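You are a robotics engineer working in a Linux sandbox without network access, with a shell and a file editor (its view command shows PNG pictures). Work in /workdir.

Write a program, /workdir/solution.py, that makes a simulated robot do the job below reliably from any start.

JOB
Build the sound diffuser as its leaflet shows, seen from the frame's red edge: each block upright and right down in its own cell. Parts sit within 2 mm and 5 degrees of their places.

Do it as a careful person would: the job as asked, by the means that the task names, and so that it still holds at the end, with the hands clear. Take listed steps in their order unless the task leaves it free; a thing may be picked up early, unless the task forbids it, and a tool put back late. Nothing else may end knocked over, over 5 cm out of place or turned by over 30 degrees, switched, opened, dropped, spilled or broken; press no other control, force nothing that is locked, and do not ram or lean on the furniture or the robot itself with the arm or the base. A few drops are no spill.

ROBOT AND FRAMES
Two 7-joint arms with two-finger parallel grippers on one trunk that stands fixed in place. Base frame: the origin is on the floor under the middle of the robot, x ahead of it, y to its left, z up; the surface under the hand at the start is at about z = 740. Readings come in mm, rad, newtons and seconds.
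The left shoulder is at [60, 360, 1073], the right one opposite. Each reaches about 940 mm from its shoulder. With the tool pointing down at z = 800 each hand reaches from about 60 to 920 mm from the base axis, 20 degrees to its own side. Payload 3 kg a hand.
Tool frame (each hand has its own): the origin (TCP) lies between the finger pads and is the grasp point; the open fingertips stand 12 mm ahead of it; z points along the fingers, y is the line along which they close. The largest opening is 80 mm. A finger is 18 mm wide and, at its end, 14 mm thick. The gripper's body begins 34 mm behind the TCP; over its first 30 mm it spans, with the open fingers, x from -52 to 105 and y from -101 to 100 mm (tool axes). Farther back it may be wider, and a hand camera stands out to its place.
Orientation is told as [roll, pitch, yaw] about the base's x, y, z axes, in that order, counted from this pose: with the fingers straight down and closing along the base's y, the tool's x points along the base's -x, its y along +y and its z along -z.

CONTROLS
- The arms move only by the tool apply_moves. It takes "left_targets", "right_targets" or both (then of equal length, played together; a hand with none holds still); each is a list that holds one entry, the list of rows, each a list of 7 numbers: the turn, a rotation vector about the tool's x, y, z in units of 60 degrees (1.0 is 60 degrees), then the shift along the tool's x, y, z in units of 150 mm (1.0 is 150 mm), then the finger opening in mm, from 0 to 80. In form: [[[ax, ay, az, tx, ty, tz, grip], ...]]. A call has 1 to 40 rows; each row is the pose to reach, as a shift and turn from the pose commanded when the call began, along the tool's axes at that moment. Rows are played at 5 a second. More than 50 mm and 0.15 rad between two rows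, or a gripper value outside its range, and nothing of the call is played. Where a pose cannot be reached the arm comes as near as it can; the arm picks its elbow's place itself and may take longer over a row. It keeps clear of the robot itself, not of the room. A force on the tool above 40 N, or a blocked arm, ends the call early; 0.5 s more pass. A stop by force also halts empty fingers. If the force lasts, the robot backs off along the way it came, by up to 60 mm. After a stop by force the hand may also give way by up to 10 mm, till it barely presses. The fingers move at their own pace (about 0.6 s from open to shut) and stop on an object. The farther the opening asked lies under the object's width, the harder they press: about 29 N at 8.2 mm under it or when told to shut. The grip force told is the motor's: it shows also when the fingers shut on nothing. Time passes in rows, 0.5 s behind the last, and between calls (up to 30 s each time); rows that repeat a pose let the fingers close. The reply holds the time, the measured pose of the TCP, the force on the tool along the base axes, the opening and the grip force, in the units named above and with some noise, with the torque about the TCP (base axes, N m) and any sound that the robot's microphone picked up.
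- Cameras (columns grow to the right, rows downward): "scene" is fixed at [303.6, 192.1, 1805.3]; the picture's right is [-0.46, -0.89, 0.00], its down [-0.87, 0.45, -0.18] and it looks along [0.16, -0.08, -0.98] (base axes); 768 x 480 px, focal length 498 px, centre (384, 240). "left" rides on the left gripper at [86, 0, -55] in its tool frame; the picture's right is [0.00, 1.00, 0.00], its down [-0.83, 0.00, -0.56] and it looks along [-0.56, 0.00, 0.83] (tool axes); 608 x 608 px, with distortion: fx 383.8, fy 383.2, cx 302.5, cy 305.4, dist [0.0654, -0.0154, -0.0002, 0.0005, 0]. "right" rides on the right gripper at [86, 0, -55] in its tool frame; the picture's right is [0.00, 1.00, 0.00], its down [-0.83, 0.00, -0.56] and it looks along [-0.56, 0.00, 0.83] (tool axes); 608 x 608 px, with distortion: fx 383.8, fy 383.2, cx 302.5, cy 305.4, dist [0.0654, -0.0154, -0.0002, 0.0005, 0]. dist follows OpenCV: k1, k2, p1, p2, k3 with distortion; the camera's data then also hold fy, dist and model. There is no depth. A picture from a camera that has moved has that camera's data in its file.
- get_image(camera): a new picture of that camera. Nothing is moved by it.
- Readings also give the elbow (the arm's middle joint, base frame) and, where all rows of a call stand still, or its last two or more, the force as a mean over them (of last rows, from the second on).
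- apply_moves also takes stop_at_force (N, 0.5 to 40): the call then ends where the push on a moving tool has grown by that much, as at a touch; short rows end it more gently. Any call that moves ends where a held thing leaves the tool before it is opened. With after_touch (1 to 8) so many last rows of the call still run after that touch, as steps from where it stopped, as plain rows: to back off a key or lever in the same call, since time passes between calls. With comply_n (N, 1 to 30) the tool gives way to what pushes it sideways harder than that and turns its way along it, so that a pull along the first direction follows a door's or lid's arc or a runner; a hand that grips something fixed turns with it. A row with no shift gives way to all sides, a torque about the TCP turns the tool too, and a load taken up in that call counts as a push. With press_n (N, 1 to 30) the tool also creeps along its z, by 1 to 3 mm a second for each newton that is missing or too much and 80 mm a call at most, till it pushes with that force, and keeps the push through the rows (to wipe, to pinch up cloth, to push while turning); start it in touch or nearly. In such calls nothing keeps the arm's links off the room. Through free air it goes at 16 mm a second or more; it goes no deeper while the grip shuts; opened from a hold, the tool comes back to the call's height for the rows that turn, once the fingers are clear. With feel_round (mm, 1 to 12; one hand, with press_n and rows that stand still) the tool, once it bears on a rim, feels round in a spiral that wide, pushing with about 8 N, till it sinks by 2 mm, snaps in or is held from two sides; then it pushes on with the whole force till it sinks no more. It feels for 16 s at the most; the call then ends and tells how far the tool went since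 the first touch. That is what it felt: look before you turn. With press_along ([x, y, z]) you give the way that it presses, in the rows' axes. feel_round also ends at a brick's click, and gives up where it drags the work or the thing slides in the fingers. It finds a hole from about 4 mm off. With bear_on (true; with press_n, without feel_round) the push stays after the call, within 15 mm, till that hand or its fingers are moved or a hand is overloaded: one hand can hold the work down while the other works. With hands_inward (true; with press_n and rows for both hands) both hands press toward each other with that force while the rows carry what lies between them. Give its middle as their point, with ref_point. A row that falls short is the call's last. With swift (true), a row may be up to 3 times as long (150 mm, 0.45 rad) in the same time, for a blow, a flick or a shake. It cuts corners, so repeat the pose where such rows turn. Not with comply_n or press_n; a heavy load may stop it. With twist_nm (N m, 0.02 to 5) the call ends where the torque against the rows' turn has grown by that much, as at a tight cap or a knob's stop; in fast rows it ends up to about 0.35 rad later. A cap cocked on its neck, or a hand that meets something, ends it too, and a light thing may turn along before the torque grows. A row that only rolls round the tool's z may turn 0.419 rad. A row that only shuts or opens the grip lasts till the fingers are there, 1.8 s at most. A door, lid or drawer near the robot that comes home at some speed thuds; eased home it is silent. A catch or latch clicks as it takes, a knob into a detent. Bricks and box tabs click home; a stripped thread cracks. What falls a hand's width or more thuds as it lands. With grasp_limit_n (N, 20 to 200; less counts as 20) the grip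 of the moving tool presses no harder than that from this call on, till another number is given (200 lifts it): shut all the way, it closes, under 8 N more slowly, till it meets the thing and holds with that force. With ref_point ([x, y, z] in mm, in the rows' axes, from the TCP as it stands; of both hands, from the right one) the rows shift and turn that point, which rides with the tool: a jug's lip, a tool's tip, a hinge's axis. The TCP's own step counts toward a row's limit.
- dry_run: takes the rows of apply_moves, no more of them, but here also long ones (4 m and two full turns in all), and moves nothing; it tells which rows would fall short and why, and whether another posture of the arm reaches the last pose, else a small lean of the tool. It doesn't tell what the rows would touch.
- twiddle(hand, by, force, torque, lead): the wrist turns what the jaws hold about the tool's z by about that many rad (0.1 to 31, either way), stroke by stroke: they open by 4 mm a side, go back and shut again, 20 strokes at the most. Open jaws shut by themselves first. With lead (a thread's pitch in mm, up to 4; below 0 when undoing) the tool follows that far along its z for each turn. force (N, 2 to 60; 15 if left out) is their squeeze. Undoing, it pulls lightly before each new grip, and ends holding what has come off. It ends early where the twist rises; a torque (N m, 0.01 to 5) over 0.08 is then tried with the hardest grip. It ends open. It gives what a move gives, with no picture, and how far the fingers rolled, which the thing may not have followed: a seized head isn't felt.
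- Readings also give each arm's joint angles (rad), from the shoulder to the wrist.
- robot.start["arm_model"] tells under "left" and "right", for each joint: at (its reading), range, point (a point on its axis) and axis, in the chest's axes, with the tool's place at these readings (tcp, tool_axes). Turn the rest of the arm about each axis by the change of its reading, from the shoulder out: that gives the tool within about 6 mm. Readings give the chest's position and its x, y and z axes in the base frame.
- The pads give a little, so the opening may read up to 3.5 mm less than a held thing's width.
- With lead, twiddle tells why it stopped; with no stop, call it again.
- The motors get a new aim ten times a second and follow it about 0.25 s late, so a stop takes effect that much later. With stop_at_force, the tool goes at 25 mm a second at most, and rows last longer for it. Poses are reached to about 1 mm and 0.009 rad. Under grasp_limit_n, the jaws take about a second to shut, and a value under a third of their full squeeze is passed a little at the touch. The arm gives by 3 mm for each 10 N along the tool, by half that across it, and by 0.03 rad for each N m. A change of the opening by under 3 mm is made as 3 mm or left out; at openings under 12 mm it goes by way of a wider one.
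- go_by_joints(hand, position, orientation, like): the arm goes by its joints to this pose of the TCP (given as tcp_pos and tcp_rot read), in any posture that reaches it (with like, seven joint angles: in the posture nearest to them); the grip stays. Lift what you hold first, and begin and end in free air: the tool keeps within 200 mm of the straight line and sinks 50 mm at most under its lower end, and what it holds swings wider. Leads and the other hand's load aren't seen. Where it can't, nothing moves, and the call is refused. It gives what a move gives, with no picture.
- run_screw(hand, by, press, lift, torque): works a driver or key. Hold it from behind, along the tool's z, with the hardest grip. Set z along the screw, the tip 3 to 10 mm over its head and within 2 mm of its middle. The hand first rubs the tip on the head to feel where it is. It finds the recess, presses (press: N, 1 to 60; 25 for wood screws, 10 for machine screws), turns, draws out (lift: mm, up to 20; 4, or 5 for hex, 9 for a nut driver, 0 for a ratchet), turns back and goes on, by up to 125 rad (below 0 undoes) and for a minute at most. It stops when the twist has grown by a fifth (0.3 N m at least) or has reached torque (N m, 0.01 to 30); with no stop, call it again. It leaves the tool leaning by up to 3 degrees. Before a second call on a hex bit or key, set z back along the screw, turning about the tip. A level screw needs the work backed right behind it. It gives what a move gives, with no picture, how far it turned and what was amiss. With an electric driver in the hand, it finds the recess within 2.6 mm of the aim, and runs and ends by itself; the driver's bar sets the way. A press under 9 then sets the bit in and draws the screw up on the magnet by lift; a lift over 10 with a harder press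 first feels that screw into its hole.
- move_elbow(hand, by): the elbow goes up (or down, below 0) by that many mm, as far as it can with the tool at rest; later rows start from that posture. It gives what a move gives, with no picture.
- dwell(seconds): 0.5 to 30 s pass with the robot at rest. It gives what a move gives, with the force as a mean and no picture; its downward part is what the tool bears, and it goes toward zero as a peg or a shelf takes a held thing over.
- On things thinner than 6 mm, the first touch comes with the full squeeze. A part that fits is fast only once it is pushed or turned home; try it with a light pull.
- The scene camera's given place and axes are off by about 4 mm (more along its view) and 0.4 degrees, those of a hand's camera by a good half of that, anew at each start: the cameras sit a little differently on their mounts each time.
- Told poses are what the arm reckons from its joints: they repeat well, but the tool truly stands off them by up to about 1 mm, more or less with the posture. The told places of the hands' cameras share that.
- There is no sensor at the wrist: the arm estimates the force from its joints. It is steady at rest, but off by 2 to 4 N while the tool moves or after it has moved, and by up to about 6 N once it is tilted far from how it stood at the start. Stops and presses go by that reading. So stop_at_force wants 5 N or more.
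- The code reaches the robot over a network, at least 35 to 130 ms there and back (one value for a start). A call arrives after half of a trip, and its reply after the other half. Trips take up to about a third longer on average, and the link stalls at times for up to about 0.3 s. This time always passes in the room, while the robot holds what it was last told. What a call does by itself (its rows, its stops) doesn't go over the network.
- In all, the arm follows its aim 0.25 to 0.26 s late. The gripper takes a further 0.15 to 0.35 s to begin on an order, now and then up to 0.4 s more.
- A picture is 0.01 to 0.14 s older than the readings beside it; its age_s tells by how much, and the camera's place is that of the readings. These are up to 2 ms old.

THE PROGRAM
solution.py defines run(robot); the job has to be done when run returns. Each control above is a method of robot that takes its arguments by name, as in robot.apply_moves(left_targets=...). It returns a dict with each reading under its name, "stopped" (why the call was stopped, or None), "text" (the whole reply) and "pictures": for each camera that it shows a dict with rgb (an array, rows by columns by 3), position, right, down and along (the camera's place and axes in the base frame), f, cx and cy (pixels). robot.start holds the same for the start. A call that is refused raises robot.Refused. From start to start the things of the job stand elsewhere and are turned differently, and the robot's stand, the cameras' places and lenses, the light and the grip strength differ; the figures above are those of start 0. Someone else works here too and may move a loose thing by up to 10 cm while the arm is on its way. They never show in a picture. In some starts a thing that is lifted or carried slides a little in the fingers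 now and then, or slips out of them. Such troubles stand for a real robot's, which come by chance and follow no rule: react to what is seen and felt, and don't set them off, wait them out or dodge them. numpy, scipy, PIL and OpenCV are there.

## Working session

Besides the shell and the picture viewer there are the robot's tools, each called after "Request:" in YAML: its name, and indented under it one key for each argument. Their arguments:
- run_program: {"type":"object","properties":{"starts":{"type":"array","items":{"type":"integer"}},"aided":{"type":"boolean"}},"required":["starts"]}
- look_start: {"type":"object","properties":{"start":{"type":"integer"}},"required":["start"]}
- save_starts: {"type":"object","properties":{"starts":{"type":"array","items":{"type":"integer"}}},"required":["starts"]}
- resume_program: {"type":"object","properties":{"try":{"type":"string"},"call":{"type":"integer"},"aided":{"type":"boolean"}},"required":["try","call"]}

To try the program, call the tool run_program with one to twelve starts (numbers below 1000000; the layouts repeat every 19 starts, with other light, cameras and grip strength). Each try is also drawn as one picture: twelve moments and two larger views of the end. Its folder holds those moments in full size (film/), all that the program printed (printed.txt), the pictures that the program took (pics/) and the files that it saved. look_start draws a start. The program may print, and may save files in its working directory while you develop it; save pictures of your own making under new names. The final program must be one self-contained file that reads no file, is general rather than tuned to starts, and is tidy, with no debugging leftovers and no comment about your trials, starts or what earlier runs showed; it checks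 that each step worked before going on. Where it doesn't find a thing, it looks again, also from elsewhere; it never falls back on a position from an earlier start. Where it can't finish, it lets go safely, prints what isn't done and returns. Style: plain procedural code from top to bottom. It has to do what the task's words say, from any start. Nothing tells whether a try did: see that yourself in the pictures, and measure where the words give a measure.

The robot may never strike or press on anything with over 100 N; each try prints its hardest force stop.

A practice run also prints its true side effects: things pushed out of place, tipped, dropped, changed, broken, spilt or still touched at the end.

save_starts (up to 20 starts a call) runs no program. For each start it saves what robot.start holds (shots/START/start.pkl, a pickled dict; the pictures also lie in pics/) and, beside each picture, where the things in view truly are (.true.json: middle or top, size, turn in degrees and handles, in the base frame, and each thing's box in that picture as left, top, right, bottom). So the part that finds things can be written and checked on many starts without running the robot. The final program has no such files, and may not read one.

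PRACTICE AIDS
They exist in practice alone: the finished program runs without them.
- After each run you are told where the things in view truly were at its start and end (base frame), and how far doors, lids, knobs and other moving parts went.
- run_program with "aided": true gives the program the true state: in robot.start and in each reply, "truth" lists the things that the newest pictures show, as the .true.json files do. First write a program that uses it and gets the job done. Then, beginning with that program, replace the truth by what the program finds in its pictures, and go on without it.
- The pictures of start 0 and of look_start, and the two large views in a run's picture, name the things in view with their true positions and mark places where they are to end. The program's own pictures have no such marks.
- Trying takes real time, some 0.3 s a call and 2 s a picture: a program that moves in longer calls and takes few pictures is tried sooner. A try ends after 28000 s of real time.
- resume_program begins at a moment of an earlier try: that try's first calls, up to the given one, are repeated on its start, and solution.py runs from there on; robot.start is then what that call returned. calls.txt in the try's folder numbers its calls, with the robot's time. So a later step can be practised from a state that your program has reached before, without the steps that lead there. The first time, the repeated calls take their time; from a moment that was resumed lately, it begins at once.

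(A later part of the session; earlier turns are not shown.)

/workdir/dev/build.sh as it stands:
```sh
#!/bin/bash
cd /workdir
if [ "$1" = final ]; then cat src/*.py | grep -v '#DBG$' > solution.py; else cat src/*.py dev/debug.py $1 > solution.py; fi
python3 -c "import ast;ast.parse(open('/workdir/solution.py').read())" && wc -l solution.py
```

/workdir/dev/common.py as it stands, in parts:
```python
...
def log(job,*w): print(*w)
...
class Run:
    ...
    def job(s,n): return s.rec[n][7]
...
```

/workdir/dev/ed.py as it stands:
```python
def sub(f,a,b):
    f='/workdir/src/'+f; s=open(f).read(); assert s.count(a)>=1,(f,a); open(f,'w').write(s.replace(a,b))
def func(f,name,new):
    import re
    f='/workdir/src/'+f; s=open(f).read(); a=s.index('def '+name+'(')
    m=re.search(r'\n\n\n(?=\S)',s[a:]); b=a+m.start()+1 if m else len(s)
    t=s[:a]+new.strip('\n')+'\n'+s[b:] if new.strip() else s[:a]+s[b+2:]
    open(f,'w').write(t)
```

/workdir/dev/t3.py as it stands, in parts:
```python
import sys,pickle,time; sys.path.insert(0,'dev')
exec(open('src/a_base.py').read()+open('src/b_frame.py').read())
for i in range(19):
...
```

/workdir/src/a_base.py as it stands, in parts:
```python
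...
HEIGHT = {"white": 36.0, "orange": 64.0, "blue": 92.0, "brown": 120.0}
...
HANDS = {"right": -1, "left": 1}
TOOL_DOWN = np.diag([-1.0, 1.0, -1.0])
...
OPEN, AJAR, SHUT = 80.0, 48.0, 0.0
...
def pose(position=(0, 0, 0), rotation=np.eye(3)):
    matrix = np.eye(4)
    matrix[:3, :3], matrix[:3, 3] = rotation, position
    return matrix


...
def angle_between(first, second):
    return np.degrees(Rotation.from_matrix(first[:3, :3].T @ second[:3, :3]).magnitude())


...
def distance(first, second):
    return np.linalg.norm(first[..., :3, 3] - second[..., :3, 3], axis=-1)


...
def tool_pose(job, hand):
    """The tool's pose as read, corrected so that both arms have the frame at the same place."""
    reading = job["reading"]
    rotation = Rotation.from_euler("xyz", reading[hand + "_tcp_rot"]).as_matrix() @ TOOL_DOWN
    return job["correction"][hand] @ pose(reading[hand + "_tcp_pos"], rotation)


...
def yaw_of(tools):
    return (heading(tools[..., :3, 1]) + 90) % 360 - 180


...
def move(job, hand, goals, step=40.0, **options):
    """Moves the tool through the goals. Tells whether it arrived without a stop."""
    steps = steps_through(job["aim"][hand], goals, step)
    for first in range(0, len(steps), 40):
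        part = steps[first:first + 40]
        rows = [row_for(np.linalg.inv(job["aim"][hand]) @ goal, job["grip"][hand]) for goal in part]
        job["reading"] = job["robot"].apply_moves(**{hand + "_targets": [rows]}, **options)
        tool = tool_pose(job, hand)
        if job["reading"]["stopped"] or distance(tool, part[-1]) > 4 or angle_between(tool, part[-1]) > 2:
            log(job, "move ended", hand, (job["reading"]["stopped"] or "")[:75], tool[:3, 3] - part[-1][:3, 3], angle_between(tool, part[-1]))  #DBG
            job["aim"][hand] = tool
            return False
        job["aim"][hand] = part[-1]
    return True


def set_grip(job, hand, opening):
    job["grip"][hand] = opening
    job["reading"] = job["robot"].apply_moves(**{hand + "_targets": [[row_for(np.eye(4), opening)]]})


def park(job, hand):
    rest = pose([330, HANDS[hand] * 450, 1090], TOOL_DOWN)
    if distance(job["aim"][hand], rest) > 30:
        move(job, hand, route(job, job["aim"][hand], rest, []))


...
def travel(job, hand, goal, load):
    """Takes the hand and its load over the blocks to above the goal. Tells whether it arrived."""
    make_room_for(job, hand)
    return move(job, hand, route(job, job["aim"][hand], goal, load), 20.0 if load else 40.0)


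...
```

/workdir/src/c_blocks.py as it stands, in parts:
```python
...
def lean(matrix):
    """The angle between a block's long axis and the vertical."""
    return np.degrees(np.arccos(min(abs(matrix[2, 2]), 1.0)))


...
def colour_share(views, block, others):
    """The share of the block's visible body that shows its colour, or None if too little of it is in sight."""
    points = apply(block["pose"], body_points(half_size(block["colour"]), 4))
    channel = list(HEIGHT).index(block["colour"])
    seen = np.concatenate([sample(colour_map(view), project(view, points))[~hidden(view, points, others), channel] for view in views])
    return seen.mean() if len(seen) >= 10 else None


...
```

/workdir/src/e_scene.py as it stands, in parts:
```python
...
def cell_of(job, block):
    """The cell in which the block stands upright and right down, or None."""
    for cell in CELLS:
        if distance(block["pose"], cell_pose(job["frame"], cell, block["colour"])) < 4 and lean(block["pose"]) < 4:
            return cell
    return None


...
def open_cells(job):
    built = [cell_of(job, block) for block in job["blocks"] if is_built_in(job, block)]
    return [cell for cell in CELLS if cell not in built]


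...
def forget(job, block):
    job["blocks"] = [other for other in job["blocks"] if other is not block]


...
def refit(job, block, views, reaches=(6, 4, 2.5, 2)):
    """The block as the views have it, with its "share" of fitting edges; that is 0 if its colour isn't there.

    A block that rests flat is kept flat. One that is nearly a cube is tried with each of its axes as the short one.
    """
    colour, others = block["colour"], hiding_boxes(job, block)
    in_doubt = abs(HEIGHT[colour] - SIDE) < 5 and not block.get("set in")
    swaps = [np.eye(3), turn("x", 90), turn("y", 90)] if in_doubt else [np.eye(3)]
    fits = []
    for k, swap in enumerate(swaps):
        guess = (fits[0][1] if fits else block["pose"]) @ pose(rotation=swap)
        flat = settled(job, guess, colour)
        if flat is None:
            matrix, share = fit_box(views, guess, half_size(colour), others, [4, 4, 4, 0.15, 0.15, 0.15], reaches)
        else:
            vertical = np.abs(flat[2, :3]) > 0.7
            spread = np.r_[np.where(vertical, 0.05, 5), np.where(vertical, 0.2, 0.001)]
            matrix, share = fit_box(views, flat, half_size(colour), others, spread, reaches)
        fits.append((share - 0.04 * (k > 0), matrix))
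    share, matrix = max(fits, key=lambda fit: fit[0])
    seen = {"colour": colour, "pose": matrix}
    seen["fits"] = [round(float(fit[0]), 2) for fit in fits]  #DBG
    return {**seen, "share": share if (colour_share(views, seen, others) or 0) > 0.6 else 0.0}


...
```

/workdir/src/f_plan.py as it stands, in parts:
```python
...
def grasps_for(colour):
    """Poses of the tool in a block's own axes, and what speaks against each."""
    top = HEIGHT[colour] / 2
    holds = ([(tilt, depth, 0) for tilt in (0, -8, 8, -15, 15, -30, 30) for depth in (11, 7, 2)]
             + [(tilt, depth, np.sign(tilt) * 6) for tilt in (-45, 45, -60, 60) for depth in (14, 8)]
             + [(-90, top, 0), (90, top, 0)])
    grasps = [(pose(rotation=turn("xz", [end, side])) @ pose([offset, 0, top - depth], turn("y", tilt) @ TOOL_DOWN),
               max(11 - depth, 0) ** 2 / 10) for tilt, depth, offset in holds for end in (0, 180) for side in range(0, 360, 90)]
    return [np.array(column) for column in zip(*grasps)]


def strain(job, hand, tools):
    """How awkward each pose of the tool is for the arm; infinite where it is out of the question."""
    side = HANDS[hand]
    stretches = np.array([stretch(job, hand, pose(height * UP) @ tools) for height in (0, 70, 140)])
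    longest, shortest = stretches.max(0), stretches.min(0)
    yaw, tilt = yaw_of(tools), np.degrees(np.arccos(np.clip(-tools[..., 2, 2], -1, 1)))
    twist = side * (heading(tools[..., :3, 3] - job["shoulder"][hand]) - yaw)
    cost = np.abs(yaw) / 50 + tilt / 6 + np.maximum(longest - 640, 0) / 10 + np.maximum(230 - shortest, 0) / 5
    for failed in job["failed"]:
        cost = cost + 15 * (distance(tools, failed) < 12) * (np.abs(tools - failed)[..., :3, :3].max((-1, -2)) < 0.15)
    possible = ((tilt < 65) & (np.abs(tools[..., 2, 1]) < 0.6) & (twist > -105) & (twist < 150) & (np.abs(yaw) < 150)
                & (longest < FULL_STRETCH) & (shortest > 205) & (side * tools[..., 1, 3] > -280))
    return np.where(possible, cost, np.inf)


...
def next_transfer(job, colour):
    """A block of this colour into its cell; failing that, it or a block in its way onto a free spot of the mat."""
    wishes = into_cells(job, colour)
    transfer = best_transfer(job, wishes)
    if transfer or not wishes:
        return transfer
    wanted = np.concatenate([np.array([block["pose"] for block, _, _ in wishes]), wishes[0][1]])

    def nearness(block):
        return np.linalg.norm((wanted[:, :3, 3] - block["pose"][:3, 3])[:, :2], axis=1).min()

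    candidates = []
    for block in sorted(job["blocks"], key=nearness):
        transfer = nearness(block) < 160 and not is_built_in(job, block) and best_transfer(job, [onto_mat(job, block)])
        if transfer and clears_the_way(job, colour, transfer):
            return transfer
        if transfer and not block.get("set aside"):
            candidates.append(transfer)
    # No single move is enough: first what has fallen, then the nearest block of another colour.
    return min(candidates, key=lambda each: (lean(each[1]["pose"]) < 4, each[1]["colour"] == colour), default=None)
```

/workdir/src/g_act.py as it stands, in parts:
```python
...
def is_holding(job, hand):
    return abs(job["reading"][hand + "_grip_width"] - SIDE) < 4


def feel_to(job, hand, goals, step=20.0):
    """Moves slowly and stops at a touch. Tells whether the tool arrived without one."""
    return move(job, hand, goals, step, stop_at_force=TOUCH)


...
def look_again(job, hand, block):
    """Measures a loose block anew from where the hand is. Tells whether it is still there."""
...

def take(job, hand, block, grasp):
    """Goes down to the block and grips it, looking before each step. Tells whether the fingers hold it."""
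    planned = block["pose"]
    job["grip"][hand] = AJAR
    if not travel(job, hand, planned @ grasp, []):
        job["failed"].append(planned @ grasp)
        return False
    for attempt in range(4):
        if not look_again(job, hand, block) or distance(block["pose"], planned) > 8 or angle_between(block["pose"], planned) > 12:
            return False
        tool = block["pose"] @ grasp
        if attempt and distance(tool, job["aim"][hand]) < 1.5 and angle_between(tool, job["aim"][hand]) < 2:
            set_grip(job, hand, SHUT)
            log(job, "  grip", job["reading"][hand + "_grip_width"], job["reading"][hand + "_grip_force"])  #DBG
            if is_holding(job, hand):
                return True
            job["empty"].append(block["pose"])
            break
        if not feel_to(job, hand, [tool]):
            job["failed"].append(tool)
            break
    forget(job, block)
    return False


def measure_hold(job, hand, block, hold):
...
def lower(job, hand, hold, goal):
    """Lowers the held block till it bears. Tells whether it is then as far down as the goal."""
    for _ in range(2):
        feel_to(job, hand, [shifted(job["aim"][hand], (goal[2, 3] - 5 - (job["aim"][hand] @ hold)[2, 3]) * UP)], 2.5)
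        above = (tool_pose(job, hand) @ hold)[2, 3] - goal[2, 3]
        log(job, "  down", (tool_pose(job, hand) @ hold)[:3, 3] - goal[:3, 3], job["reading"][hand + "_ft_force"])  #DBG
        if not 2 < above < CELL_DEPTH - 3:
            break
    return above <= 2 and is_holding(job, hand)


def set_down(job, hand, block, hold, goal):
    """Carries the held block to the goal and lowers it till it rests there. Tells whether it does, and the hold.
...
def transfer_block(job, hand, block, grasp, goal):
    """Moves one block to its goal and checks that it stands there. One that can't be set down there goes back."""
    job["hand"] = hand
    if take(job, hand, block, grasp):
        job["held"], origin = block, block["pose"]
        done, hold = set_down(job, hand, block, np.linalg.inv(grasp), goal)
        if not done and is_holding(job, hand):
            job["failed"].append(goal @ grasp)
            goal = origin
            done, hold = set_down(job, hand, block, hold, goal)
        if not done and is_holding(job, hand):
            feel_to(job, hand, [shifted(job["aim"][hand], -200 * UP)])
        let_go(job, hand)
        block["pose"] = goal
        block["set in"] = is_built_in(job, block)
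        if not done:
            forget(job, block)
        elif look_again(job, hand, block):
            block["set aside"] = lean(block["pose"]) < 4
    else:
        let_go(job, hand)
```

Request:
run_program:
  starts: [0]

```text
start 0: the program ran to its end; ended at 19 s after 14 calls; force stops 0; side effects: none; picture: runs/015_start0/film.png
truly, at the start (base frame, mm): white diffuser block middle [392.0, 38.0, 768.0], turned 67.0 degrees; white diffuser block middle [366.0, -120.0, 768.0], turned -175.0 degrees; white diffuser block middle [301.0, 287.0, 759.0], turned 81.0 degrees; white diffuser block middle [386.0, -228.0, 768.0], turned -90.0 degrees; orange diffuser block middle [386.0, 168.0, 782.0], turned -87.0 degrees; orange diffuser block middle [386.0, -302.0, 782.0], turned -93.0 degrees; orange diffuser block middle [461.0, 242.0, 782.0], turned -90.0 degrees; orange diffuser block middle [462.0, -205.0, 782.0], turned 127.0 degrees; orange diffuser block middle [461.0, 168.0, 782.0], turned -94.0 degrees; blue diffuser block middle [461.0, -302.0, 796.0], turned -90.0 degrees; blue diffuser block middle [536.0, 242.0, 796.0], turned -87.0 degrees; blue diffuser block middle [536.0, -228.0, 796.0], turned -94.0 degrees; blue diffuser block middle [536.0, 168.0, 796.0], turned -90.0 degrees; blue diffuser block middle [536.0, -302.0, 796.0], turned -87.0 degrees; brown diffuser block middle [611.0, 242.0, 810.0], turned -94.0 degrees; brown diffuser block middle [611.0, -228.0, 810.0], turned -90.0 degrees
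truly, at the end (base frame, mm): white diffuser block middle [392.0, 38.0, 768.0], turned 67.0 degrees; white diffuser block middle [366.0, -120.0, 768.0], turned -175.0 degrees; white diffuser block middle [301.0, 287.0, 759.0], turned 81.0 degrees; white diffuser block middle [386.0, -228.0, 768.0], turned -90.0 degrees; orange diffuser block middle [386.0, 168.0, 782.0], turned -87.0 degrees; orange diffuser block middle [386.0, -302.0, 782.0], turned -93.0 degrees; orange diffuser block middle [461.0, 242.0, 782.0], turned -90.0 degrees; orange diffuser block middle [462.0, -205.0, 782.0], turned 127.0 degrees; orange diffuser block middle [461.0, 168.0, 782.0], turned -94.0 degrees; blue diffuser block middle [461.0, -302.0, 796.0], turned -90.0 degrees; blue diffuser block middle [536.0, 242.0, 796.0], turned -87.0 degrees; blue diffuser block middle [536.0, -228.0, 796.0], turned -94.0 degrees; blue diffuser block middle [536.0, 168.0, 796.0], turned -90.0 degrees; blue diffuser block middle [536.0, -302.0, 796.0], turned -87.0 degrees; brown diffuser block middle [611.0, 242.0, 810.0], turned -94.0 degrees; brown diffuser block middle [611.0, -228.0, 810.0], turned -90.0 degrees
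t_elbow: [-82.0, 316.0, 1364.0] / right_tcp_pos: [621.2, -150.8, 1009.5] / right_tcp_rot: [0.0, 0.0, 0.002] / right_ft_force: [0.5, -0.6, -0.4] / right_moment: [
300 290 every row is in reach
450 290 every row is in reach
300 340 every row is in reach
450 340 every row is in reach
300 400 every row is in reach
450 400 right hand would fall short: row 1, 2 (row 1: the arm is stretched; short by 70.0 mm and 0.0 rad; no clear posture reaches the last pose from here)
far [ 845.1 -239.5 1003.6] [ 845.1 -239.5 1003.6] None | time: 5.2 / left_tcp_pos: [299.9, 599.6, 1090.6] / left_tcp_rot: [0.0, -0.002, 0.002] / left_ft_force: [-1.3, -1.3, -0.5] / left_moment: [0.45, -0.1, -0.09] / left_grip_width: 80.1 / left_grip_force: 0.0 / left_joint angles: [-0.457, -0.71, -0.29, 2.646, -0.201, 1.192, -0.602] / left_elbow: [-82.1, 316.9, 1363.8] / right_tcp_pos: [845.1, -239.5, 1003.6] / right_tcp_rot: [0.0, -0.002, 0.002] / right_ft_force: [-0.2, -0.4, -1.0] / right_momen
rest [ 844.9 -239.1 1004. ] [ 845.1 -239.5 1003.6] None | time: 6.0 / left_tcp_pos: [299.7, 599.7, 1090.6] / left_tcp_rot: [0.0, -0.002, 0.002] / left_ft_force: [-1.3, -1.2, -0.4] / left_mean force: [-1.36, -1.21, -0.47] / left_moment: [0.45, -0.1, -0.09] / left_grip_width: 80.1 / left_grip_force: 0.0 / left_joint angles: [-0.457, -0.712, -0.29, 2.646, -0.201, 1.192, -0.602] / left_elbow: [-82.1, 316.9, 1363.8] / right_tcp_pos: [844.9, -239.1, 1004.0] / right_tcp_rot: [0.0, -0.002, 0.002] / right_
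back 30 [ 815.3 -238.6 1003.6] [ 845.1 -239.5 1003.6] None | time: 7.2 / left_tcp_pos: [299.9, 599.6, 1090.6] / left_tcp_rot: [0.0, -0.002, 0.002] / left_ft_force: [-1.5, -0.9, -0.3] / left_moment: [0.38, -0.13, -0.08] / left_grip_width: 80.1 / left_grip_force: 0.1 / left_joint angles: [-0.457, -0.71, -0.29, 2.646, -0.201, 1.192, -0.602] / left_elbow: [-82.1, 316.9, 1363.8] / right_tcp_pos: [815.3, -238.6, 1003.6] / right_tcp_rot: [0.0, 0.0, 0.0] / right_ft_force: [0.9, 0.1, 0.1] / right_moment: [0.0
cross [270.2 291.2 930.8] [270.2 291.2 930.8] None | time: 12.4 / left_tcp_pos: [299.7, 599.6, 1090.6] / left_tcp_rot: [0.0, -0.002, 0.002] / left_ft_force: [0.5, -0.5, -0.8] / left_moment: [0.21, 0.03, 0.02] / left_grip_width: 80.1 / left_grip_force: 0.0 / left_joint angles: [-0.457, -0.712, -0.29, 2.646, -0.201, 1.192, -0.602] / left_elbow: [-82.1, 316.9, 1363.8] / right_tcp_pos: [270.2, 291.2, 930.8] / right_tcp_rot: [0.0, 0.0, 0.002] / right_ft_force: [0.5, -1.9, 0.0] / right_moment: [0.2
The diffuser is built.
```

```bash
cd /workdir/dev && cat > e.py <<'E'
from ed import *
sub('a_base.py','pose([330, HANDS[hand] * 450, 1090], TOOL_DOWN)','pose([330, HANDS[hand] * 580, 1090], TOOL_DOWN)')
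sub('f_plan.py','side * tools[..., 1, 3] > -280','side * tools[..., 1, 3] > -360')
sub('f_plan.py','''+ [(-90, top, 0), (90, top, 0)])''','''+ [(tilt, top, np.sign(tilt) * 7) for tilt in (-75, 75, -90, 90)])''')
sub('a_base.py','distance(tool, part[-1]) > 4 or','distance(tool, part[-1]) > 5 or')
sub('g_act.py','goal[2, 3] - 5 - ','goal[2, 3] - 9 - ')
sub('e_scene.py','''    return {**seen, "share": share if (colour_share(views, seen, others) or 0) > 0.6 else 0.0}''',
'''    return {**seen, "share": share - max(0.6 - (colour_share(views, seen, others) or 0), 0)}''')
sub('e_scene.py','''with its "share" of fitting edges; that is 0 if its colour isn't there.''','''with its "share" of fitting edges, less what it lacks of its colour.''')
func('g_act.py','take','''
def take(job, hand, block, grasp):
    """Goes down to the block and grips it, looking before each step. Gives its pose in the tool's axes, or None."""
    planned = block["pose"]
    job["grip"][hand] = AJAR
    if not travel(job, hand, planned @ grasp, []):
        job["failed"].append(planned @ grasp)
        return None
    for attempt in range(5):
        if not look_again(job, hand, block) or distance(block["pose"], planned) > 8 or angle_between(block["pose"], planned) > 12:
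            return None
        tool, wanted = tool_pose(job, hand), block["pose"] @ grasp
        if attempt and distance(tool, wanted) < 1 + attempt / 2 and angle_between(tool, wanted) < 2:
            set_grip(job, hand, SHUT)
            log(job, "  grip", job["reading"][hand + "_grip_width"], job["reading"][hand + "_grip_force"], (np.linalg.inv(tool) @ wanted)[:3, 3])  #DBG
            if is_holding(job, hand):
                return pose((np.linalg.inv(tool) @ wanted)[:3, 3] * [1, 0, 1]) @ np.linalg.inv(grasp)
            job["empty"].append(block["pose"])
            break
        if not feel_to(job, hand, [wanted @ np.linalg.inv(tool) @ job["aim"][hand]]):
            job["failed"].append(wanted)
            break
    forget(job, block)
    return None
''')
sub('g_act.py','''    if take(job, hand, block, grasp):
        job["held"], origin = block, block["pose"]
        done, hold = set_down(job, hand, block, np.linalg.inv(grasp), goal)''','''    hold = take(job, hand, block, grasp)
    if hold is not None:
        job["held"], origin = block, block["pose"]
        done, hold = set_down(job, hand, block, hold, goal)''')
E
python3 e.py && ./build.sh && cat > t19.py <<'E'
# offline planner from a logged job state
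from common import *
import common
class Rb:
    def dry_run(s,**k): return {'text':'every row is in reach'}
common.make_room_for=lambda *a:None
R=Run(sys.argv[1]); job=R.job(int(sys.argv[2])); job['robot']=Rb(); job['held']=None
for n in range(int(sys.argv[3]) if len(sys.argv)>3 else 30):
    wanted={job['plan'][c] for c in open_cells(job)}
    if not wanted: break
    colour=next(c for c in HEIGHT if c in wanted); tr=next_transfer(job,colour)
    if tr is None: print('STUCK',colour); break
    h,b,g,goal=tr; cell=cell_of(job,{**b,'pose':goal})
    print(f"{h[0]}:{colour[:2]}/{b['colour'][:2]} d{HEIGHT[b['colour']]/2-abs(g[2,3]):.0f} t{lean(g):.0f} y{yaw_of(b['pose']@g):.0f}>{yaw_of(goal@g):.0f} {cell or (goal[:3,3].round(),lean(goal).round())}",end=' | ')
    b['pose']=goal; b['set aside']=lean(goal)<4; job['hand']=h
E
python3 t19.py 014_start0 32 6
```

```text
1226 solution.py
r:wh/wh d18 t90 y-9>90 (array([376., -12., 770.]), np.float64(90.0)) | r:wh/wh d18 t90 y90>90 (array([376., -12., 770.]), np.float64(90.0)) | r:wh/wh d18 t90 y90>90 (array([376., -12., 770.]), np.float64(90.0)) | r:wh/wh d18 t90 y90>90 (array([376., -12., 770.]), np.float64(90.0)) | r:wh/wh d18 t90 y90>90 (array([376., -12., 770.]), np.float64(90.0)) | r:wh/wh d18 t90 y90>90 (array([376., -12., 770.]), np.float64(90.0)) | 
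```

```bash
cd /workdir/dev && cat > e.py <<'E'
from ed import *
sub('f_plan.py','''             + [(tilt, top,''','''             + [(tilt, 5, np.sign(tilt) * 12) for tilt in (-60, 60)]
             + [(tilt, top,''')
sub('f_plan.py','''        if transfer and not block.get("set aside"):''','''        if transfer and block.get("times moved", 0) < (1 if lean(block["pose"]) < 4 else 3):''')
sub('g_act.py','''        elif look_again(job, hand, block):
            block["set aside"] = lean(block["pose"]) < 4
''','''        else:
            look_again(job, hand, block)
''')
sub('g_act.py','''        block["pose"] = goal
''','''        block["pose"], block["times moved"] = goal, block.get("times moved", 0) + 1
''')
E
python3 e.py && ./build.sh && sed -i "s/b\['set aside'\]=lean(goal)<4/b['times moved']=b.get('times moved',0)+1/" t19.py t11.py && python3 t19.py 014_start0 32 6
```

```text
1227 solution.py
r:wh/wh d5 t60 y-9>90 (array([376., -62., 769.]), np.float64(0.0)) | r:wh/wh d7 t0 y-0>90 (2, 4) | r:or/or d11 t0 y4>-0 (0, 4) | r:or/or d11 t8 y-3>-0 (2, 2) | r:or/or d11 t0 y-0>-0 (0, 1) | l:or/or d11 t0 y-4>-90 (1, 0) | 
```

Request:
run_program:
  starts: [0,3,7,9,10,11]

```text
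start 0: the program ran to its end; ended at 653 s after 417 calls; force stops 0; side effects: none; picture: runs/016_start0/film.png
truly, at the start (base frame, mm): white diffuser block middle [392.0, 38.0, 768.0], turned 67.0 degrees; white diffuser block middle [366.0, -120.0, 768.0], turned -175.0 degrees; white diffuser block middle [301.0, 287.0, 759.0], turned 81.0 degrees; white diffuser block middle [386.0, -228.0, 768.0], turned -90.0 degrees; orange diffuser block middle [386.0, 168.0, 782.0], turned -87.0 degrees; orange diffuser block middle [386.0, -302.0, 782.0], turned -93.0 degrees; orange diffuser block middle [461.0, 242.0, 782.0], turned -90.0 degrees; orange diffuser block middle [462.0, -205.0, 782.0], turned 127.0 degrees; orange diffuser block middle [461.0, 168.0, 782.0], turned -94.0 degrees; blue diffuser block middle [461.0, -302.0, 796.0], turned -90.0 degrees; blue diffuser block middle [536.0, 242.0, 796.0], turned -87.0 degrees; blue diffuser block middle [536.0, -228.0, 796.0], turned -94.0 degrees; blue diffuser block middle [536.0, 168.0, 796.0], turned -90.0 degrees; blue diffuser block middle [536.0, -302.0, 796.0], turned -87.0 degrees; brown diffuser block middle [611.0, 242.0, 810.0], turned -94.0 degrees; brown diffuser block middle [611.0, -228.0, 810.0], turned -90.0 degrees
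truly, at the end (base frame, mm): white diffuser block middle [566.0, -9.0, 777.0], turned 0.0 degrees; white diffuser block middle [524.0, -51.0, 777.0], turned -180.0 degrees; white diffuser block middle [609.0, 33.0, 777.0], turned -90.0 degrees; white diffuser block middle [608.0, -135.0, 778.0], turned 180.0 degrees; orange diffuser block middle [386.0, 168.0, 782.0], turned -87.0 degrees; orange diffuser block middle [376.0, -14.0, 782.0], turned -90.0 degrees; orange diffuser block middle [461.0, 242.0, 782.0], turned -90.0 degrees; orange diffuser block middle [426.0, -113.0, 782.0], turned 180.0 degrees; orange diffuser block middle [461.0, 168.0, 782.0], turned -94.0 degrees; blue diffuser block middle [427.0, 62.0, 796.0], turned -90.0 degrees; blue diffuser block middle [536.0, 242.0, 796.0], turned -87.0 degrees; blue diffuser block middle [536.0, -228.0, 796.0], turned -94.0 degrees; blue diffuser block middle [536.0, 168.0, 796.0], turned -90.0 degrees; blue diffuser block middle [536.0, -302.0, 796.0], turned -87.0 degrees; brown diffuser block middle [611.0, 242.0, 810.0], turned -94.0 degrees; brown diffuser block middle [611.0, -228.0, 810.0], turned -90.0 degrees
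Not finished: no white block was found that a hand can take and set in. Cells still to fill, as (row from the red edge, column from the right): [(0, 0), (0, 1), (0, 3), (0, 4), (0, 5), (1, 0), (1, 1), (1, 2), (1, 4), (1, 5), (2, 0), (2, 1), (2, 2), (2, 3), (2, 5)]

start 3: the program ran to its end; ended at 617 s after 391 calls; force stops 0; side effects: none; picture: runs/016_start3/film.png
truly, at the start (base frame, mm): white diffuser block middle [436.0, 35.0, 768.0], turned -90.0 degrees; white diffuser block middle [436.0, -195.0, 768.0], turned -87.0 degrees; white diffuser block middle [417.0, 202.0, 768.0], turned -30.0 degrees; white diffuser block middle [436.0, -278.0, 768.0], turned -90.0 degrees; orange diffuser block middle [436.0, 118.0, 782.0], turned -87.0 degrees; orange diffuser block middle [436.0, -352.0, 782.0], turned -93.0 degrees; orange diffuser block middle [511.0, 192.0, 782.0], turned -90.0 degrees; orange diffuser block middle [500.0, -269.0, 782.0], turned -66.0 degrees; orange diffuser block middle [511.0, 118.0, 782.0], turned -94.0 degrees; blue diffuser block middle [511.0, -352.0, 796.0], turned -90.0 degrees; blue diffuser block middle [586.0, 192.0, 796.0], turned -87.0 degrees; blue diffuser block middle [586.0, -278.0, 796.0], turned -94.0 degrees; blue diffuser block middle [584.0, 98.0, 796.0], turned 79.0 degrees; blue diffuser block middle [586.0, -352.0, 796.0], turned -87.0 degrees; brown diffuser block middle [661.0, 192.0, 810.0], turned -94.0 degrees; brown diffuser block middle [661.0, -278.0, 810.0], turned -90.0 degrees
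truly, at the end (base frame, mm): white diffuser block middle [616.0, -59.0, 777.0], turned 180.0 degrees; white diffuser block middle [574.0, -100.0, 777.0], turned 180.0 degrees; white diffuser block middle [658.0, -16.0, 777.0], turned 91.0 degrees; white diffuser block middle [659.0, -185.0, 777.0], turned 0.0 degrees; orange diffuser block middle [659.0, -101.0, 791.0], turned -90.0 degrees; orange diffuser block middle [574.0, -143.0, 791.0], turned -90.0 degrees; orange diffuser block middle [617.0, 26.0, 791.0], turned 0.0 degrees; orange diffuser block middle [617.0, -185.0, 791.0], turned -90.0 degrees; orange diffuser block middle [574.0, -16.0, 791.0], turned -90.0 degrees; blue diffuser block middle [659.0, -143.0, 805.0], turned -90.0 degrees; blue diffuser block middle [658.0, 25.0, 805.0], turned -90.0 degrees; blue diffuser block middle [616.0, -101.0, 805.0], turned -90.0 degrees; blue diffuser block middle [575.0, -59.0, 805.0], turned 90.0 degrees; blue diffuser block middle [575.0, -185.0, 805.0], turned -90.0 degrees; brown diffuser block middle [574.0, 26.0, 819.0], turned -90.0 degrees; brown diffuser block middle [658.0, -58.0, 819.0], turned -90.0 degrees
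The diffuser is built.

start 7: the program ran to its end; ended at 886 s after 519 calls; force stops 0; side effects: none; picture: runs/016_start7/film.png
truly, at the start (base frame, mm): white diffuser block middle [386.0, -15.0, 768.0], turned -90.0 degrees; white diffuser block middle [386.0, -245.0, 768.0], turned -87.0 degrees; white diffuser block middle [365.0, 154.0, 768.0], turned -116.0 degrees; white diffuser block middle [386.0, -328.0, 768.0], turned -90.0 degrees; orange diffuser block middle [386.0, 68.0, 782.0], turned -87.0 degrees; orange diffuser block middle [355.0, -412.0, 782.0], turned -127.0 degrees; orange diffuser block middle [461.0, 142.0, 782.0], turned -90.0 degrees; orange diffuser block middle [450.0, -305.0, 782.0], turned -45.0 degrees; orange diffuser block middle [461.0, 68.0, 782.0], turned -94.0 degrees; blue diffuser block middle [461.0, -402.0, 796.0], turned -90.0 degrees; blue diffuser block middle [536.0, 142.0, 796.0], turned -87.0 degrees; blue diffuser block middle [536.0, -328.0, 796.0], turned -94.0 degrees; blue diffuser block middle [533.0, 51.0, 796.0], turned 83.0 degrees; blue diffuser block middle [536.0, -402.0, 796.0], turned -87.0 degrees; brown diffuser block middle [611.0, 142.0, 810.0], turned -94.0 degrees; brown diffuser block middle [611.0, -328.0, 810.0], turned -90.0 degrees
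truly, at the end (base frame, mm): white diffuser block middle [566.0, -109.0, 777.0], turned 180.0 degrees; white diffuser block middle [524.0, -150.0, 777.0], turned -90.0 degrees; white diffuser block middle [609.0, -66.0, 777.0], turned 0.0 degrees; white diffuser block middle [609.0, -235.0, 777.0], turned -180.0 degrees; orange diffuser block middle [609.0, -151.0, 791.0], turned 0.0 degrees; orange diffuser block middle [566.0, -235.0, 791.0], turned -180.0 degrees; orange diffuser block middle [567.0, -25.0, 791.0], turned -1.0 degrees; orange diffuser block middle [376.0, -112.0, 782.0], turned 0.0 degrees; orange diffuser block middle [524.0, -194.0, 791.0], turned 0.0 degrees; blue diffuser block middle [426.0, -162.0, 796.0], turned -90.0 degrees; blue diffuser block middle [536.0, 142.0, 796.0], turned -87.0 degrees; blue diffuser block middle [376.0, -162.0, 796.0], turned -90.0 degrees; blue diffuser block middle [533.0, 51.0, 796.0], turned 83.0 degrees; blue diffuser block middle [536.0, -402.0, 796.0], turned -87.0 degrees; brown diffuser block middle [611.0, 142.0, 810.0], turned -94.0 degrees; brown diffuser block middle [427.0, -38.0, 810.0], turned -90.0 degrees
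Not finished: no orange block was found that a hand can take and set in. Cells still to fill, as (row from the red edge, column from the right): [(0, 0), (0, 3), (0, 4), (0, 5), (1, 1), (1, 2), (1, 4), (2, 1), (2, 3), (2, 5)]

start 9: the program ran to its end; ended at 608 s after 390 calls; force stops 0; side effects: none; picture: runs/016_start9/film.png
truly, at the start (base frame, mm): white diffuser block middle [489.0, -72.0, 768.0], turned -80.0 degrees; white diffuser block middle [461.0, -262.0, 768.0], turned -58.0 degrees; white diffuser block middle [422.0, 161.0, 763.0], turned 180.0 degrees; white diffuser block middle [486.0, -328.0, 768.0], turned -90.0 degrees; orange diffuser block middle [486.0, 68.0, 782.0], turned -87.0 degrees; orange diffuser block middle [440.0, -415.0, 782.0], turned -26.0 degrees; orange diffuser block middle [561.0, 142.0, 782.0], turned -90.0 degrees; orange diffuser block middle [561.0, -328.0, 782.0], turned -87.0 degrees; orange diffuser block middle [561.0, 68.0, 782.0], turned -94.0 degrees; blue diffuser block middle [561.0, -402.0, 796.0], turned -90.0 degrees; blue diffuser block middle [636.0, 142.0, 796.0], turned -87.0 degrees; blue diffuser block middle [636.0, -328.0, 796.0], turned -94.0 degrees; blue diffuser block middle [636.0, 68.0, 796.0], turned -90.0 degrees; blue diffuser block middle [636.0, -402.0, 796.0], turned -87.0 degrees; brown diffuser block middle [711.0, 142.0, 810.0], turned -94.0 degrees; brown diffuser block middle [711.0, -328.0, 810.0], turned -90.0 degrees
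truly, at the end (base frame, mm): white diffuser block middle [666.0, -109.0, 777.0], turned -90.0 degrees; white diffuser block middle [624.0, -152.0, 777.0], turned 0.0 degrees; white diffuser block middle [708.0, -66.0, 777.0], turned -90.0 degrees; white diffuser block middle [709.0, -235.0, 777.0], turned 180.0 degrees; orange diffuser block middle [625.0, -66.0, 791.0], turned -90.0 degrees; orange diffuser block middle [666.0, -236.0, 791.0], turned -90.0 degrees; orange diffuser block middle [625.0, -194.0, 791.0], turned -90.0 degrees; orange diffuser block middle [666.0, -24.0, 791.0], turned 0.0 degrees; orange diffuser block middle [709.0, -151.0, 791.0], turned -90.0 degrees; blue diffuser block middle [709.0, -193.0, 805.0], turned -91.0 degrees; blue diffuser block middle [709.0, -25.0, 805.0], turned 0.0 degrees; blue diffuser block middle [667.0, -151.0, 805.0], turned -90.0 degrees; blue diffuser block middle [625.0, -109.0, 805.0], turned -90.0 degrees; blue diffuser block middle [625.0, -236.0, 805.0], turned -90.0 degrees; brown diffuser block middle [624.0, -24.0, 819.0], turned -90.0 degrees; brown diffuser block middle [709.0, -108.0, 819.0], turned -90.0 degrees
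The diffuser is built.

start 10: the program ran to its end; ended at 600 s after 383 calls; force stops 0; side effects: none; picture: runs/016_start10/film.png
truly, at the start (base frame, mm): white diffuser block middle [315.0, 67.0, 768.0], turned -51.0 degrees; white diffuser block middle [336.0, -145.0, 768.0], turned -87.0 degrees; white diffuser block middle [311.0, 282.0, 768.0], turned -57.0 degrees; white diffuser block middle [336.0, -228.0, 768.0], turned -90.0 degrees; orange diffuser block middle [336.0, 168.0, 782.0], turned -87.0 degrees; orange diffuser block middle [336.0, -302.0, 782.0], turned -93.0 degrees; orange diffuser block middle [411.0, 242.0, 782.0], turned -90.0 degrees; orange diffuser block middle [411.0, -228.0, 782.0], turned -87.0 degrees; orange diffuser block middle [411.0, 168.0, 782.0], turned -94.0 degrees; blue diffuser block middle [411.0, -302.0, 796.0], turned -90.0 degrees; blue diffuser block middle [486.0, 242.0, 796.0], turned -87.0 degrees; blue diffuser block middle [486.0, -228.0, 796.0], turned -94.0 degrees; blue diffuser block middle [486.0, 168.0, 796.0], turned -90.0 degrees; blue diffuser block middle [486.0, -302.0, 796.0], turned -87.0 degrees; brown diffuser block middle [561.0, 242.0, 810.0], turned -94.0 degrees; brown diffuser block middle [561.0, -228.0, 810.0], turned -90.0 degrees
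truly, at the end (base frame, mm): white diffuser block middle [516.0, -8.0, 777.0], turned -90.0 degrees; white diffuser block middle [474.0, -51.0, 777.0], turned 180.0 degrees; white diffuser block middle [559.0, 33.0, 777.0], turned 180.0 degrees; orange diffuser block middle [475.0, 34.0, 791.0], turned -90.0 degrees; orange diffuser block middle [517.0, -136.0, 791.0], turned 180.0 degrees; orange diffuser block middle [517.0, 76.0, 791.0], turned 0.0 degrees; orange diffuser block middle [475.0, -93.0, 791.0], turned -90.0 degrees; blue diffuser block middle [558.0, 75.0, 805.0], turned -91.0 degrees; blue diffuser block middle [517.0, -50.0, 805.0], turned -90.0 degrees; blue diffuser block middle [475.0, -9.0, 805.0], turned -90.0 degrees; blue diffuser block middle [475.0, -135.0, 805.0], turned -89.0 degrees; brown diffuser block middle [474.0, 75.0, 819.0], turned -90.0 degrees; brown diffuser block middle [559.0, -8.0, 819.0], turned -90.0 degrees; brown diffuser block middle [517.0, 34.0, 819.0], turned -90.0 degrees; brown diffuser block middle [517.0, -93.0, 819.0], turned -90.0 degrees; folded teal t-shirt middle [465.0, -529.0, 769.0], turned -89.0 degrees
The diffuser is built.

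start 11: the program ran to its end; ended at 671 s after 422 calls; force stops 0; side effects: none; picture: runs/016_start11/film.png
truly, at the start (base frame, mm): white diffuser block middle [456.0, -9.0, 768.0], turned -135.0 degrees; white diffuser block middle [509.0, -190.0, 768.0], turned 2.0 degrees; white diffuser block middle [486.0, 142.0, 768.0], turned -93.0 degrees; white diffuser block middle [486.0, -328.0, 768.0], turned -90.0 degrees; orange diffuser block middle [486.0, 68.0, 782.0], turned -87.0 degrees; orange diffuser block middle [457.0, -405.0, 782.0], turned -1.0 degrees; orange diffuser block middle [561.0, 142.0, 782.0], turned -90.0 degrees; orange diffuser block middle [561.0, -328.0, 782.0], turned -87.0 degrees; orange diffuser block middle [561.0, 68.0, 782.0], turned -94.0 degrees; blue diffuser block middle [561.0, -402.0, 796.0], turned -90.0 degrees; blue diffuser block middle [636.0, 142.0, 796.0], turned -87.0 degrees; blue diffuser block middle [636.0, -328.0, 796.0], turned -94.0 degrees; blue diffuser block middle [636.0, 68.0, 796.0], turned -90.0 degrees; blue diffuser block middle [636.0, -402.0, 796.0], turned -87.0 degrees; brown diffuser block middle [711.0, 142.0, 810.0], turned -94.0 degrees; brown diffuser block middle [711.0, -328.0, 810.0], turned -90.0 degrees
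truly, at the end (base frame, mm): white diffuser block middle [666.0, -109.0, 777.0], turned 180.0 degrees; white diffuser block middle [624.0, -151.0, 777.0], turned 0.0 degrees; white diffuser block middle [709.0, -66.0, 777.0], turned -90.0 degrees; white diffuser block middle [709.0, -236.0, 777.0], turned -180.0 degrees; orange diffuser block middle [709.0, -151.0, 791.0], turned -90.0 degrees; orange diffuser block middle [667.0, -236.0, 791.0], turned -90.0 degrees; orange diffuser block middle [666.0, -24.0, 791.0], turned 0.0 degrees; orange diffuser block middle [625.0, -193.0, 791.0], turned -90.0 degrees; orange diffuser block middle [624.0, -67.0, 791.0], turned -90.0 degrees; blue diffuser block middle [708.0, -193.0, 805.0], turned -90.0 degrees; blue diffuser block middle [709.0, -24.0, 805.0], turned -90.0 degrees; blue diffuser block middle [666.0, -152.0, 805.0], turned -90.0 degrees; blue diffuser block middle [625.0, -109.0, 805.0], turned -90.0 degrees; blue diffuser block middle [625.0, -236.0, 805.0], turned -90.0 degrees; brown diffuser block middle [624.0, -24.0, 819.0], turned -90.0 degrees; brown diffuser block middle [709.0, -109.0, 819.0], turned -90.0 degrees
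The diffuser is built.
```

```bash
cd /workdir && python3 dev/sum.py 016 | cut -c1-150
```

```text
Traceback (most recent call last):
  File "/workdir/dev/sum.py", line 18, in <module>
    sh=float(re.findall(r'sh ([\d.]+)',l)[0])
             ~~~~~~~~~~~~~~~~~~~~~~~~~~~~^^^
IndexError: list index out of range
```

```bash
cd /workdir && sed -i 's/sh (\[\\d.\]+)/sh ([-\\d.]+)/' dev/sum.py && python3 dev/sum.py 016 | cut -c1-150
```

```text
== 016_start0 transfers 27 downs 9 rim 1
     63.9 p17 found white [300.3 286.6 759.6] yaw 81 lean 90 sh 0.82 [0.71, 0.82, 0.47] True
     147.7 p29 TRANSFER right white [300.3 286.6 759.6] yaw 81 lean 90 g [0. 7. 0.] yaw -9 tilt 90 to (array([375.9, -12.5, 769.6]), 90) 90
     177.1 p34 TRANSFER right white [374.8 -13.9 769.6] yaw 0 lean 90 g [ 0. 12. -13.] yaw 90 tilt 60 to (array([375.8, -62.5, 768.6]), 0) 90
     230.3 p44 TRANSFER right orange [ 385.5 -301.3 782.6] yaw 86 lean 0 g [ 0. 0. 21.] yaw -4 tilt 0 to (array([375.9, -12.5, 782.6]), 0) 0
     254.3 p49 TRANSFER right orange [ 461.5 -204.7 782.6] yaw 36 lean 0 g [ 0. 0. 25.] yaw -54 tilt 8 to (array([ 425.7, -112.6, 782.6]), 0) 0
     275.0 p54 TRANSFER right white [ 383.2 -228.6 769.6] yaw 89 lean 90 g [-7. 0. 0.] yaw 89 tilt 75 to (array([ 375.6, -212.5, 769.6]), 90) 90
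     290.7 p55 move ended left [-5.4 -0.2 2.1] 0.19
     305.9 p57 move ended left stopped in row 7 (left hand): the held thing left the tool; the commanded p [-208.4 -87.2 0.2] 0.37
     325.3 p63 found white [ 421.3 -228.1 769.6] yaw 89 lean 90 sh 0.89 [0.7, 0.89, 0.56] False
     325.3 p63 survey 6 {white: 0, orange: 0, blue: 0, brown: 0}
     325.3 p63 TRANSFER right blue [ 460.4 -301.3 796.6] yaw 90 lean 0 g [ 0. 0. 35.] yaw 0 tilt 0 to (array([426. , 62.4, 796.6]), 0) 0
     354.4 p68 TRANSFER left white [ 421.3 -228.1 769.6] yaw 89 lean 90 g [ 0. 12. -13.] yaw -1 tilt 60 to (array([ 375.5, -237.5, 769.6]), 90) 0
     379.1 p71 TRANSFER left white [ 422.1 -228.7 769.6] yaw 0 lean 90 g [ -0. -12. 13.] yaw 0 tilt 60 to (array([ 375.5, -237.5, 769.6]), 90) 0
     396.5 p73 TRANSFER left white [ 422.2 -228.6 769.6] yaw 90 lean 90 g [ 0. 12. -13.] yaw 0 tilt 60 to (array([ 375.5, -237.5, 769.6]), 90) 0
     414.2 p75 TRANSFER left white [ 422. -228.9 769.6] yaw 89 lean 90 g [ -0. -12. 13.] yaw -1 tilt 60 to (array([ 375.5, -237.5, 769.6]), 90) 0
     431.6 p77 TRANSFER left white [ 422.1 -228.9 769.6] yaw 89 lean 90 g [ 0. 12. -13.] yaw -1 tilt 60 to (array([ 375.5, -237.5, 769.6]), 90) 0
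     449.1 p79 TRANSFER left white [ 422.2 -228.8 769.6] yaw 89 lean 90 g [ -0. -12. 13.] yaw -1 tilt 60 to (array([ 375.5, -237.5, 769.6]), 90) 0
     473.8 p82 TRANSFER left white [ 422.3 -228.6 769.6] yaw 89 lean 90 g [ 0. 12. -13.] yaw -1 tilt 60 to (array([ 375.5, -237.5, 769.6]), 90) 0
     500.1 p87 hold 0.36 SLID 0.78 25 5 [ 2.9 -0.1 6.9] [-0.1 24.5 -0. ]
     501.2 p87 move ended left stopped in row 1 (left hand): the held thing left the tool; the commanded p [ 0. -6.6 0.1] 23.19
     525.5 p93 found white [283. 221.5 762.7] yaw 89 lean 16 sh 0.67 [0.67, 0.61, 0.61] True
     525.5 p93 survey 6 {white: 0, orange: 0, blue: 0, brown: 0}
     539.7 p94 look white [282.2 221.9 762.6] yaw 4 lean 15 sh -0.04 [0.49, 0.37, 0.42] [-0.8 0.3 -0.1]
     557.5 p100 survey 6 {white: 1, orange: 0, blue: 0, brown: 0}
     591.3 p108 survey 14 {white: 1, orange: 0, blue: 0, brown: 0}
     630.0 p116 survey 22 {white: 1, orange: 0, blue: 0, brown: 0}
== 016_start3 transfers 19 downs 21 rim 2
     104.2 p24 look white [ 436.3 -195.1 768.7] yaw 3 lean 0 sh 0.53 [0.9, 0.49, 0.78] [ 0.3 -0.1 -0. ]
     149.7 p32 TRANSFER right white [ 435.6 -277.7 768.7] yaw 89 lean 0 g [ 0. 0. 16.] yaw -1 tilt 0 to (array([425.9, -38. , 768.7]), 0) 0
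     467.7 p93 hold 0.64 SLID 0.97 0 0 [-0.4 0. 0.9] [ 0. -0.4 0.1]
     557.7 p108 frame 0.05 [0. 0. 0.] (0, 0)
     613.9 p120 survey 6 {white: 0, orange: 0, blue: 0, brown: 0}
== 016_start7 transfers 18 downs 13 rim 0
     144.8 p32 TRANSFER right orange [ 450.1 -305.1 782.2] yaw 45 lean 0 g [ 0. 0. 21.] yaw -45 tilt 8 to (array([ 376.2, -112.3, 782.2]), 0) 0
     167.6 p37 TRANSFER right orange [ 355.1 -411.8 782.2] yaw 53 lean 0 g [ 0. 0. 30.] yaw -37 tilt 0 to (array([ 376.2, -212.3, 782.2]), 0) 0
     188.5 p42 TRANSFER right brown [ 611.2 -328. 810.2] yaw 1 lean 0 g [ 0. 0. 49.] yaw 1 tilt 0 to (array([426.2, -37.3, 810.2]), 0) 0
     208.3 p47 TRANSFER right blue [ 461.4 -401.6 796.2] yaw 0 lean 0 g [ 0. 0. 35.] yaw 0 tilt 0 to (array([ 426.2, -162.3, 796.2]), 0) 0
     231.8 p52 TRANSFER right blue [ 536.1 -328. 796.2] yaw 86 lean 0 g [ 0. 0. 35.] yaw -4 tilt 0 to (array([ 376.2, -162.3, 796.2]), 0) 0
     270.1 p63 survey 6 {white: 0, orange: 0, blue: 0, brown: 0}
     403.0 p85 look orange [ 375.5 -112.5 782.2] yaw 90 lean 0 sh -0.60 [0. 0. 0.]
     422.0 p91 found orange [ 375.9 -112.1 782.2] yaw 89 lean 0 sh 0.75 False
     422.0 p91 survey 6 {white: 0, orange: 0, blue: 0, brown: 0}
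     435.4 p93 look orange [ 375.6 -112.7 782.2] yaw 90 lean 0 sh -0.60 [0. 0. 0.]
     454.1 p99 found orange [ 376.1 -112. 782.2] yaw 89 lean 0 sh 0.69 False
     454.1 p99 survey 6 {white: 0, orange: 0, blue: 0, brown: 0}
     468.3 p101 look orange [ 375.5 -112.6 782.2] yaw 90 lean 0 sh -0.60 [ 0. 0. -0.]
     487.1 p107 found orange [ 376. -112.5 782.2] yaw 89 lean 0 sh 0.64 True
     487.1 p107 survey 6 {white: 0, orange: 0, blue: 0, brown: 0}
     519.6 p115 survey 14 {white: 0, orange: 0, blue: 0, brown: 0}
     529.6 p117 look orange [ 375.5 -112.6 782.2] yaw 90 lean 0 sh -0.60 [0. 0. 0.]
     548.4 p123 found orange [ 376.3 -120.8 836.6] yaw 89 lean 18 sh 0.60 True
     548.4 p123 survey 6 {white: 0, orange: 0, blue: 0, brown: 0}
     581.4 p131 found orange [ 376. -112.1 782.2] yaw 89 lean 0 sh 0.58 True
     581.4 p131 survey 14 {white: 0, orange: 0, blue: 0, brown: 0}
     619.5 p139 survey 22 {white: 0, orange: 0, blue: 0, brown: 0}
     634.7 p141 look orange [ 375.4 -112.5 782.2] yaw 90 lean 0 sh -0.60 [0. 0. 0.]
     653.4 p147 found orange [ 378.5 -115.6 813.3] yaw 1 lean 18 sh 0.58 True
     653.4 p147 survey 6 {white: 0, orange: 0, blue: 0, brown: 0}
     687.4 p155 survey 14 {white: 0, orange: 1, blue: 0, brown: 0}
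     726.1 p163 survey 22 {white: 0, orange: 1, blue: 0, brown: 0}
     790.8 p174 survey 6 {white: 0, orange: 1, blue: 0, brown: 0}
     825.5 p182 survey 14 {white: 0, orange: 1, blue: 0, brown: 0}
     863.3 p190 survey 22 {white: 0, orange: 1, blue: 0, brown: 0}
== 016_start9 transfers 19 downs 21 rim 2
     64.7 p17 found white [422.9 161.2 763.1] yaw 90 lean 22 sh 0.92 [0.92, 0.76, 0.54] True
     295.6 p58 TRANSFER right orange [ 561.2 -328.1 782.4] yaw 4 lean 0 g [ 0. 0. 30.] yaw 4 tilt 0 to (array([ 476.6, -112.7, 782.4]), 0) 0
     604.7 p121 survey 6 {white: 0, orange: 0, blue: 0, brown: 0}
== 016_start10 transfers 18 downs 21 rim 3
     76.1 p19 look white [ 335.7 -144.9 769. ] yaw 3 lean 0 sh 0.55 [0.86, 0.44, 0.74] [ 0.5 -0. -0. ]
     596.9 p116 survey 6 {white: 0, orange: 0, blue: 0, brown: 0}
== 016_start11 transfers 20 downs 22 rim 3
     79.5 p19 look white [ 508.1 -187.8 769.9] yaw 14 lean 90 sh -0.42 [0.16, 0.1, 0.16] [-0.5 2.1 1. ]
     98.3 p25 found white [ 562.4 -268.3 768.9] yaw 90 lean 0 sh 0.81 [0.81, 0.62, 0.61] False
     98.3 p25 survey 6 {white: 0, orange: 0, blue: 0, brown: 0}
     153.4 p34 hold 0.36 SLID 1.0 0 0 [-0.6 0.2 4.5] [0. 1.1 0. ]
     190.8 p41 TRANSFER right orange [ 561. -328. 782.9] yaw 4 lean 0 g [ 0. 0. 30.] yaw 4 tilt 0 to (array([ 476.2, -113. , 782.9]), 0) 0
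     582.4 p112 frame 0.35 [0.3 0. 0. ] (0, 0)
     667.6 p129 survey 6 {white: 0, orange: 0, blue: 0, brown: 0}
```

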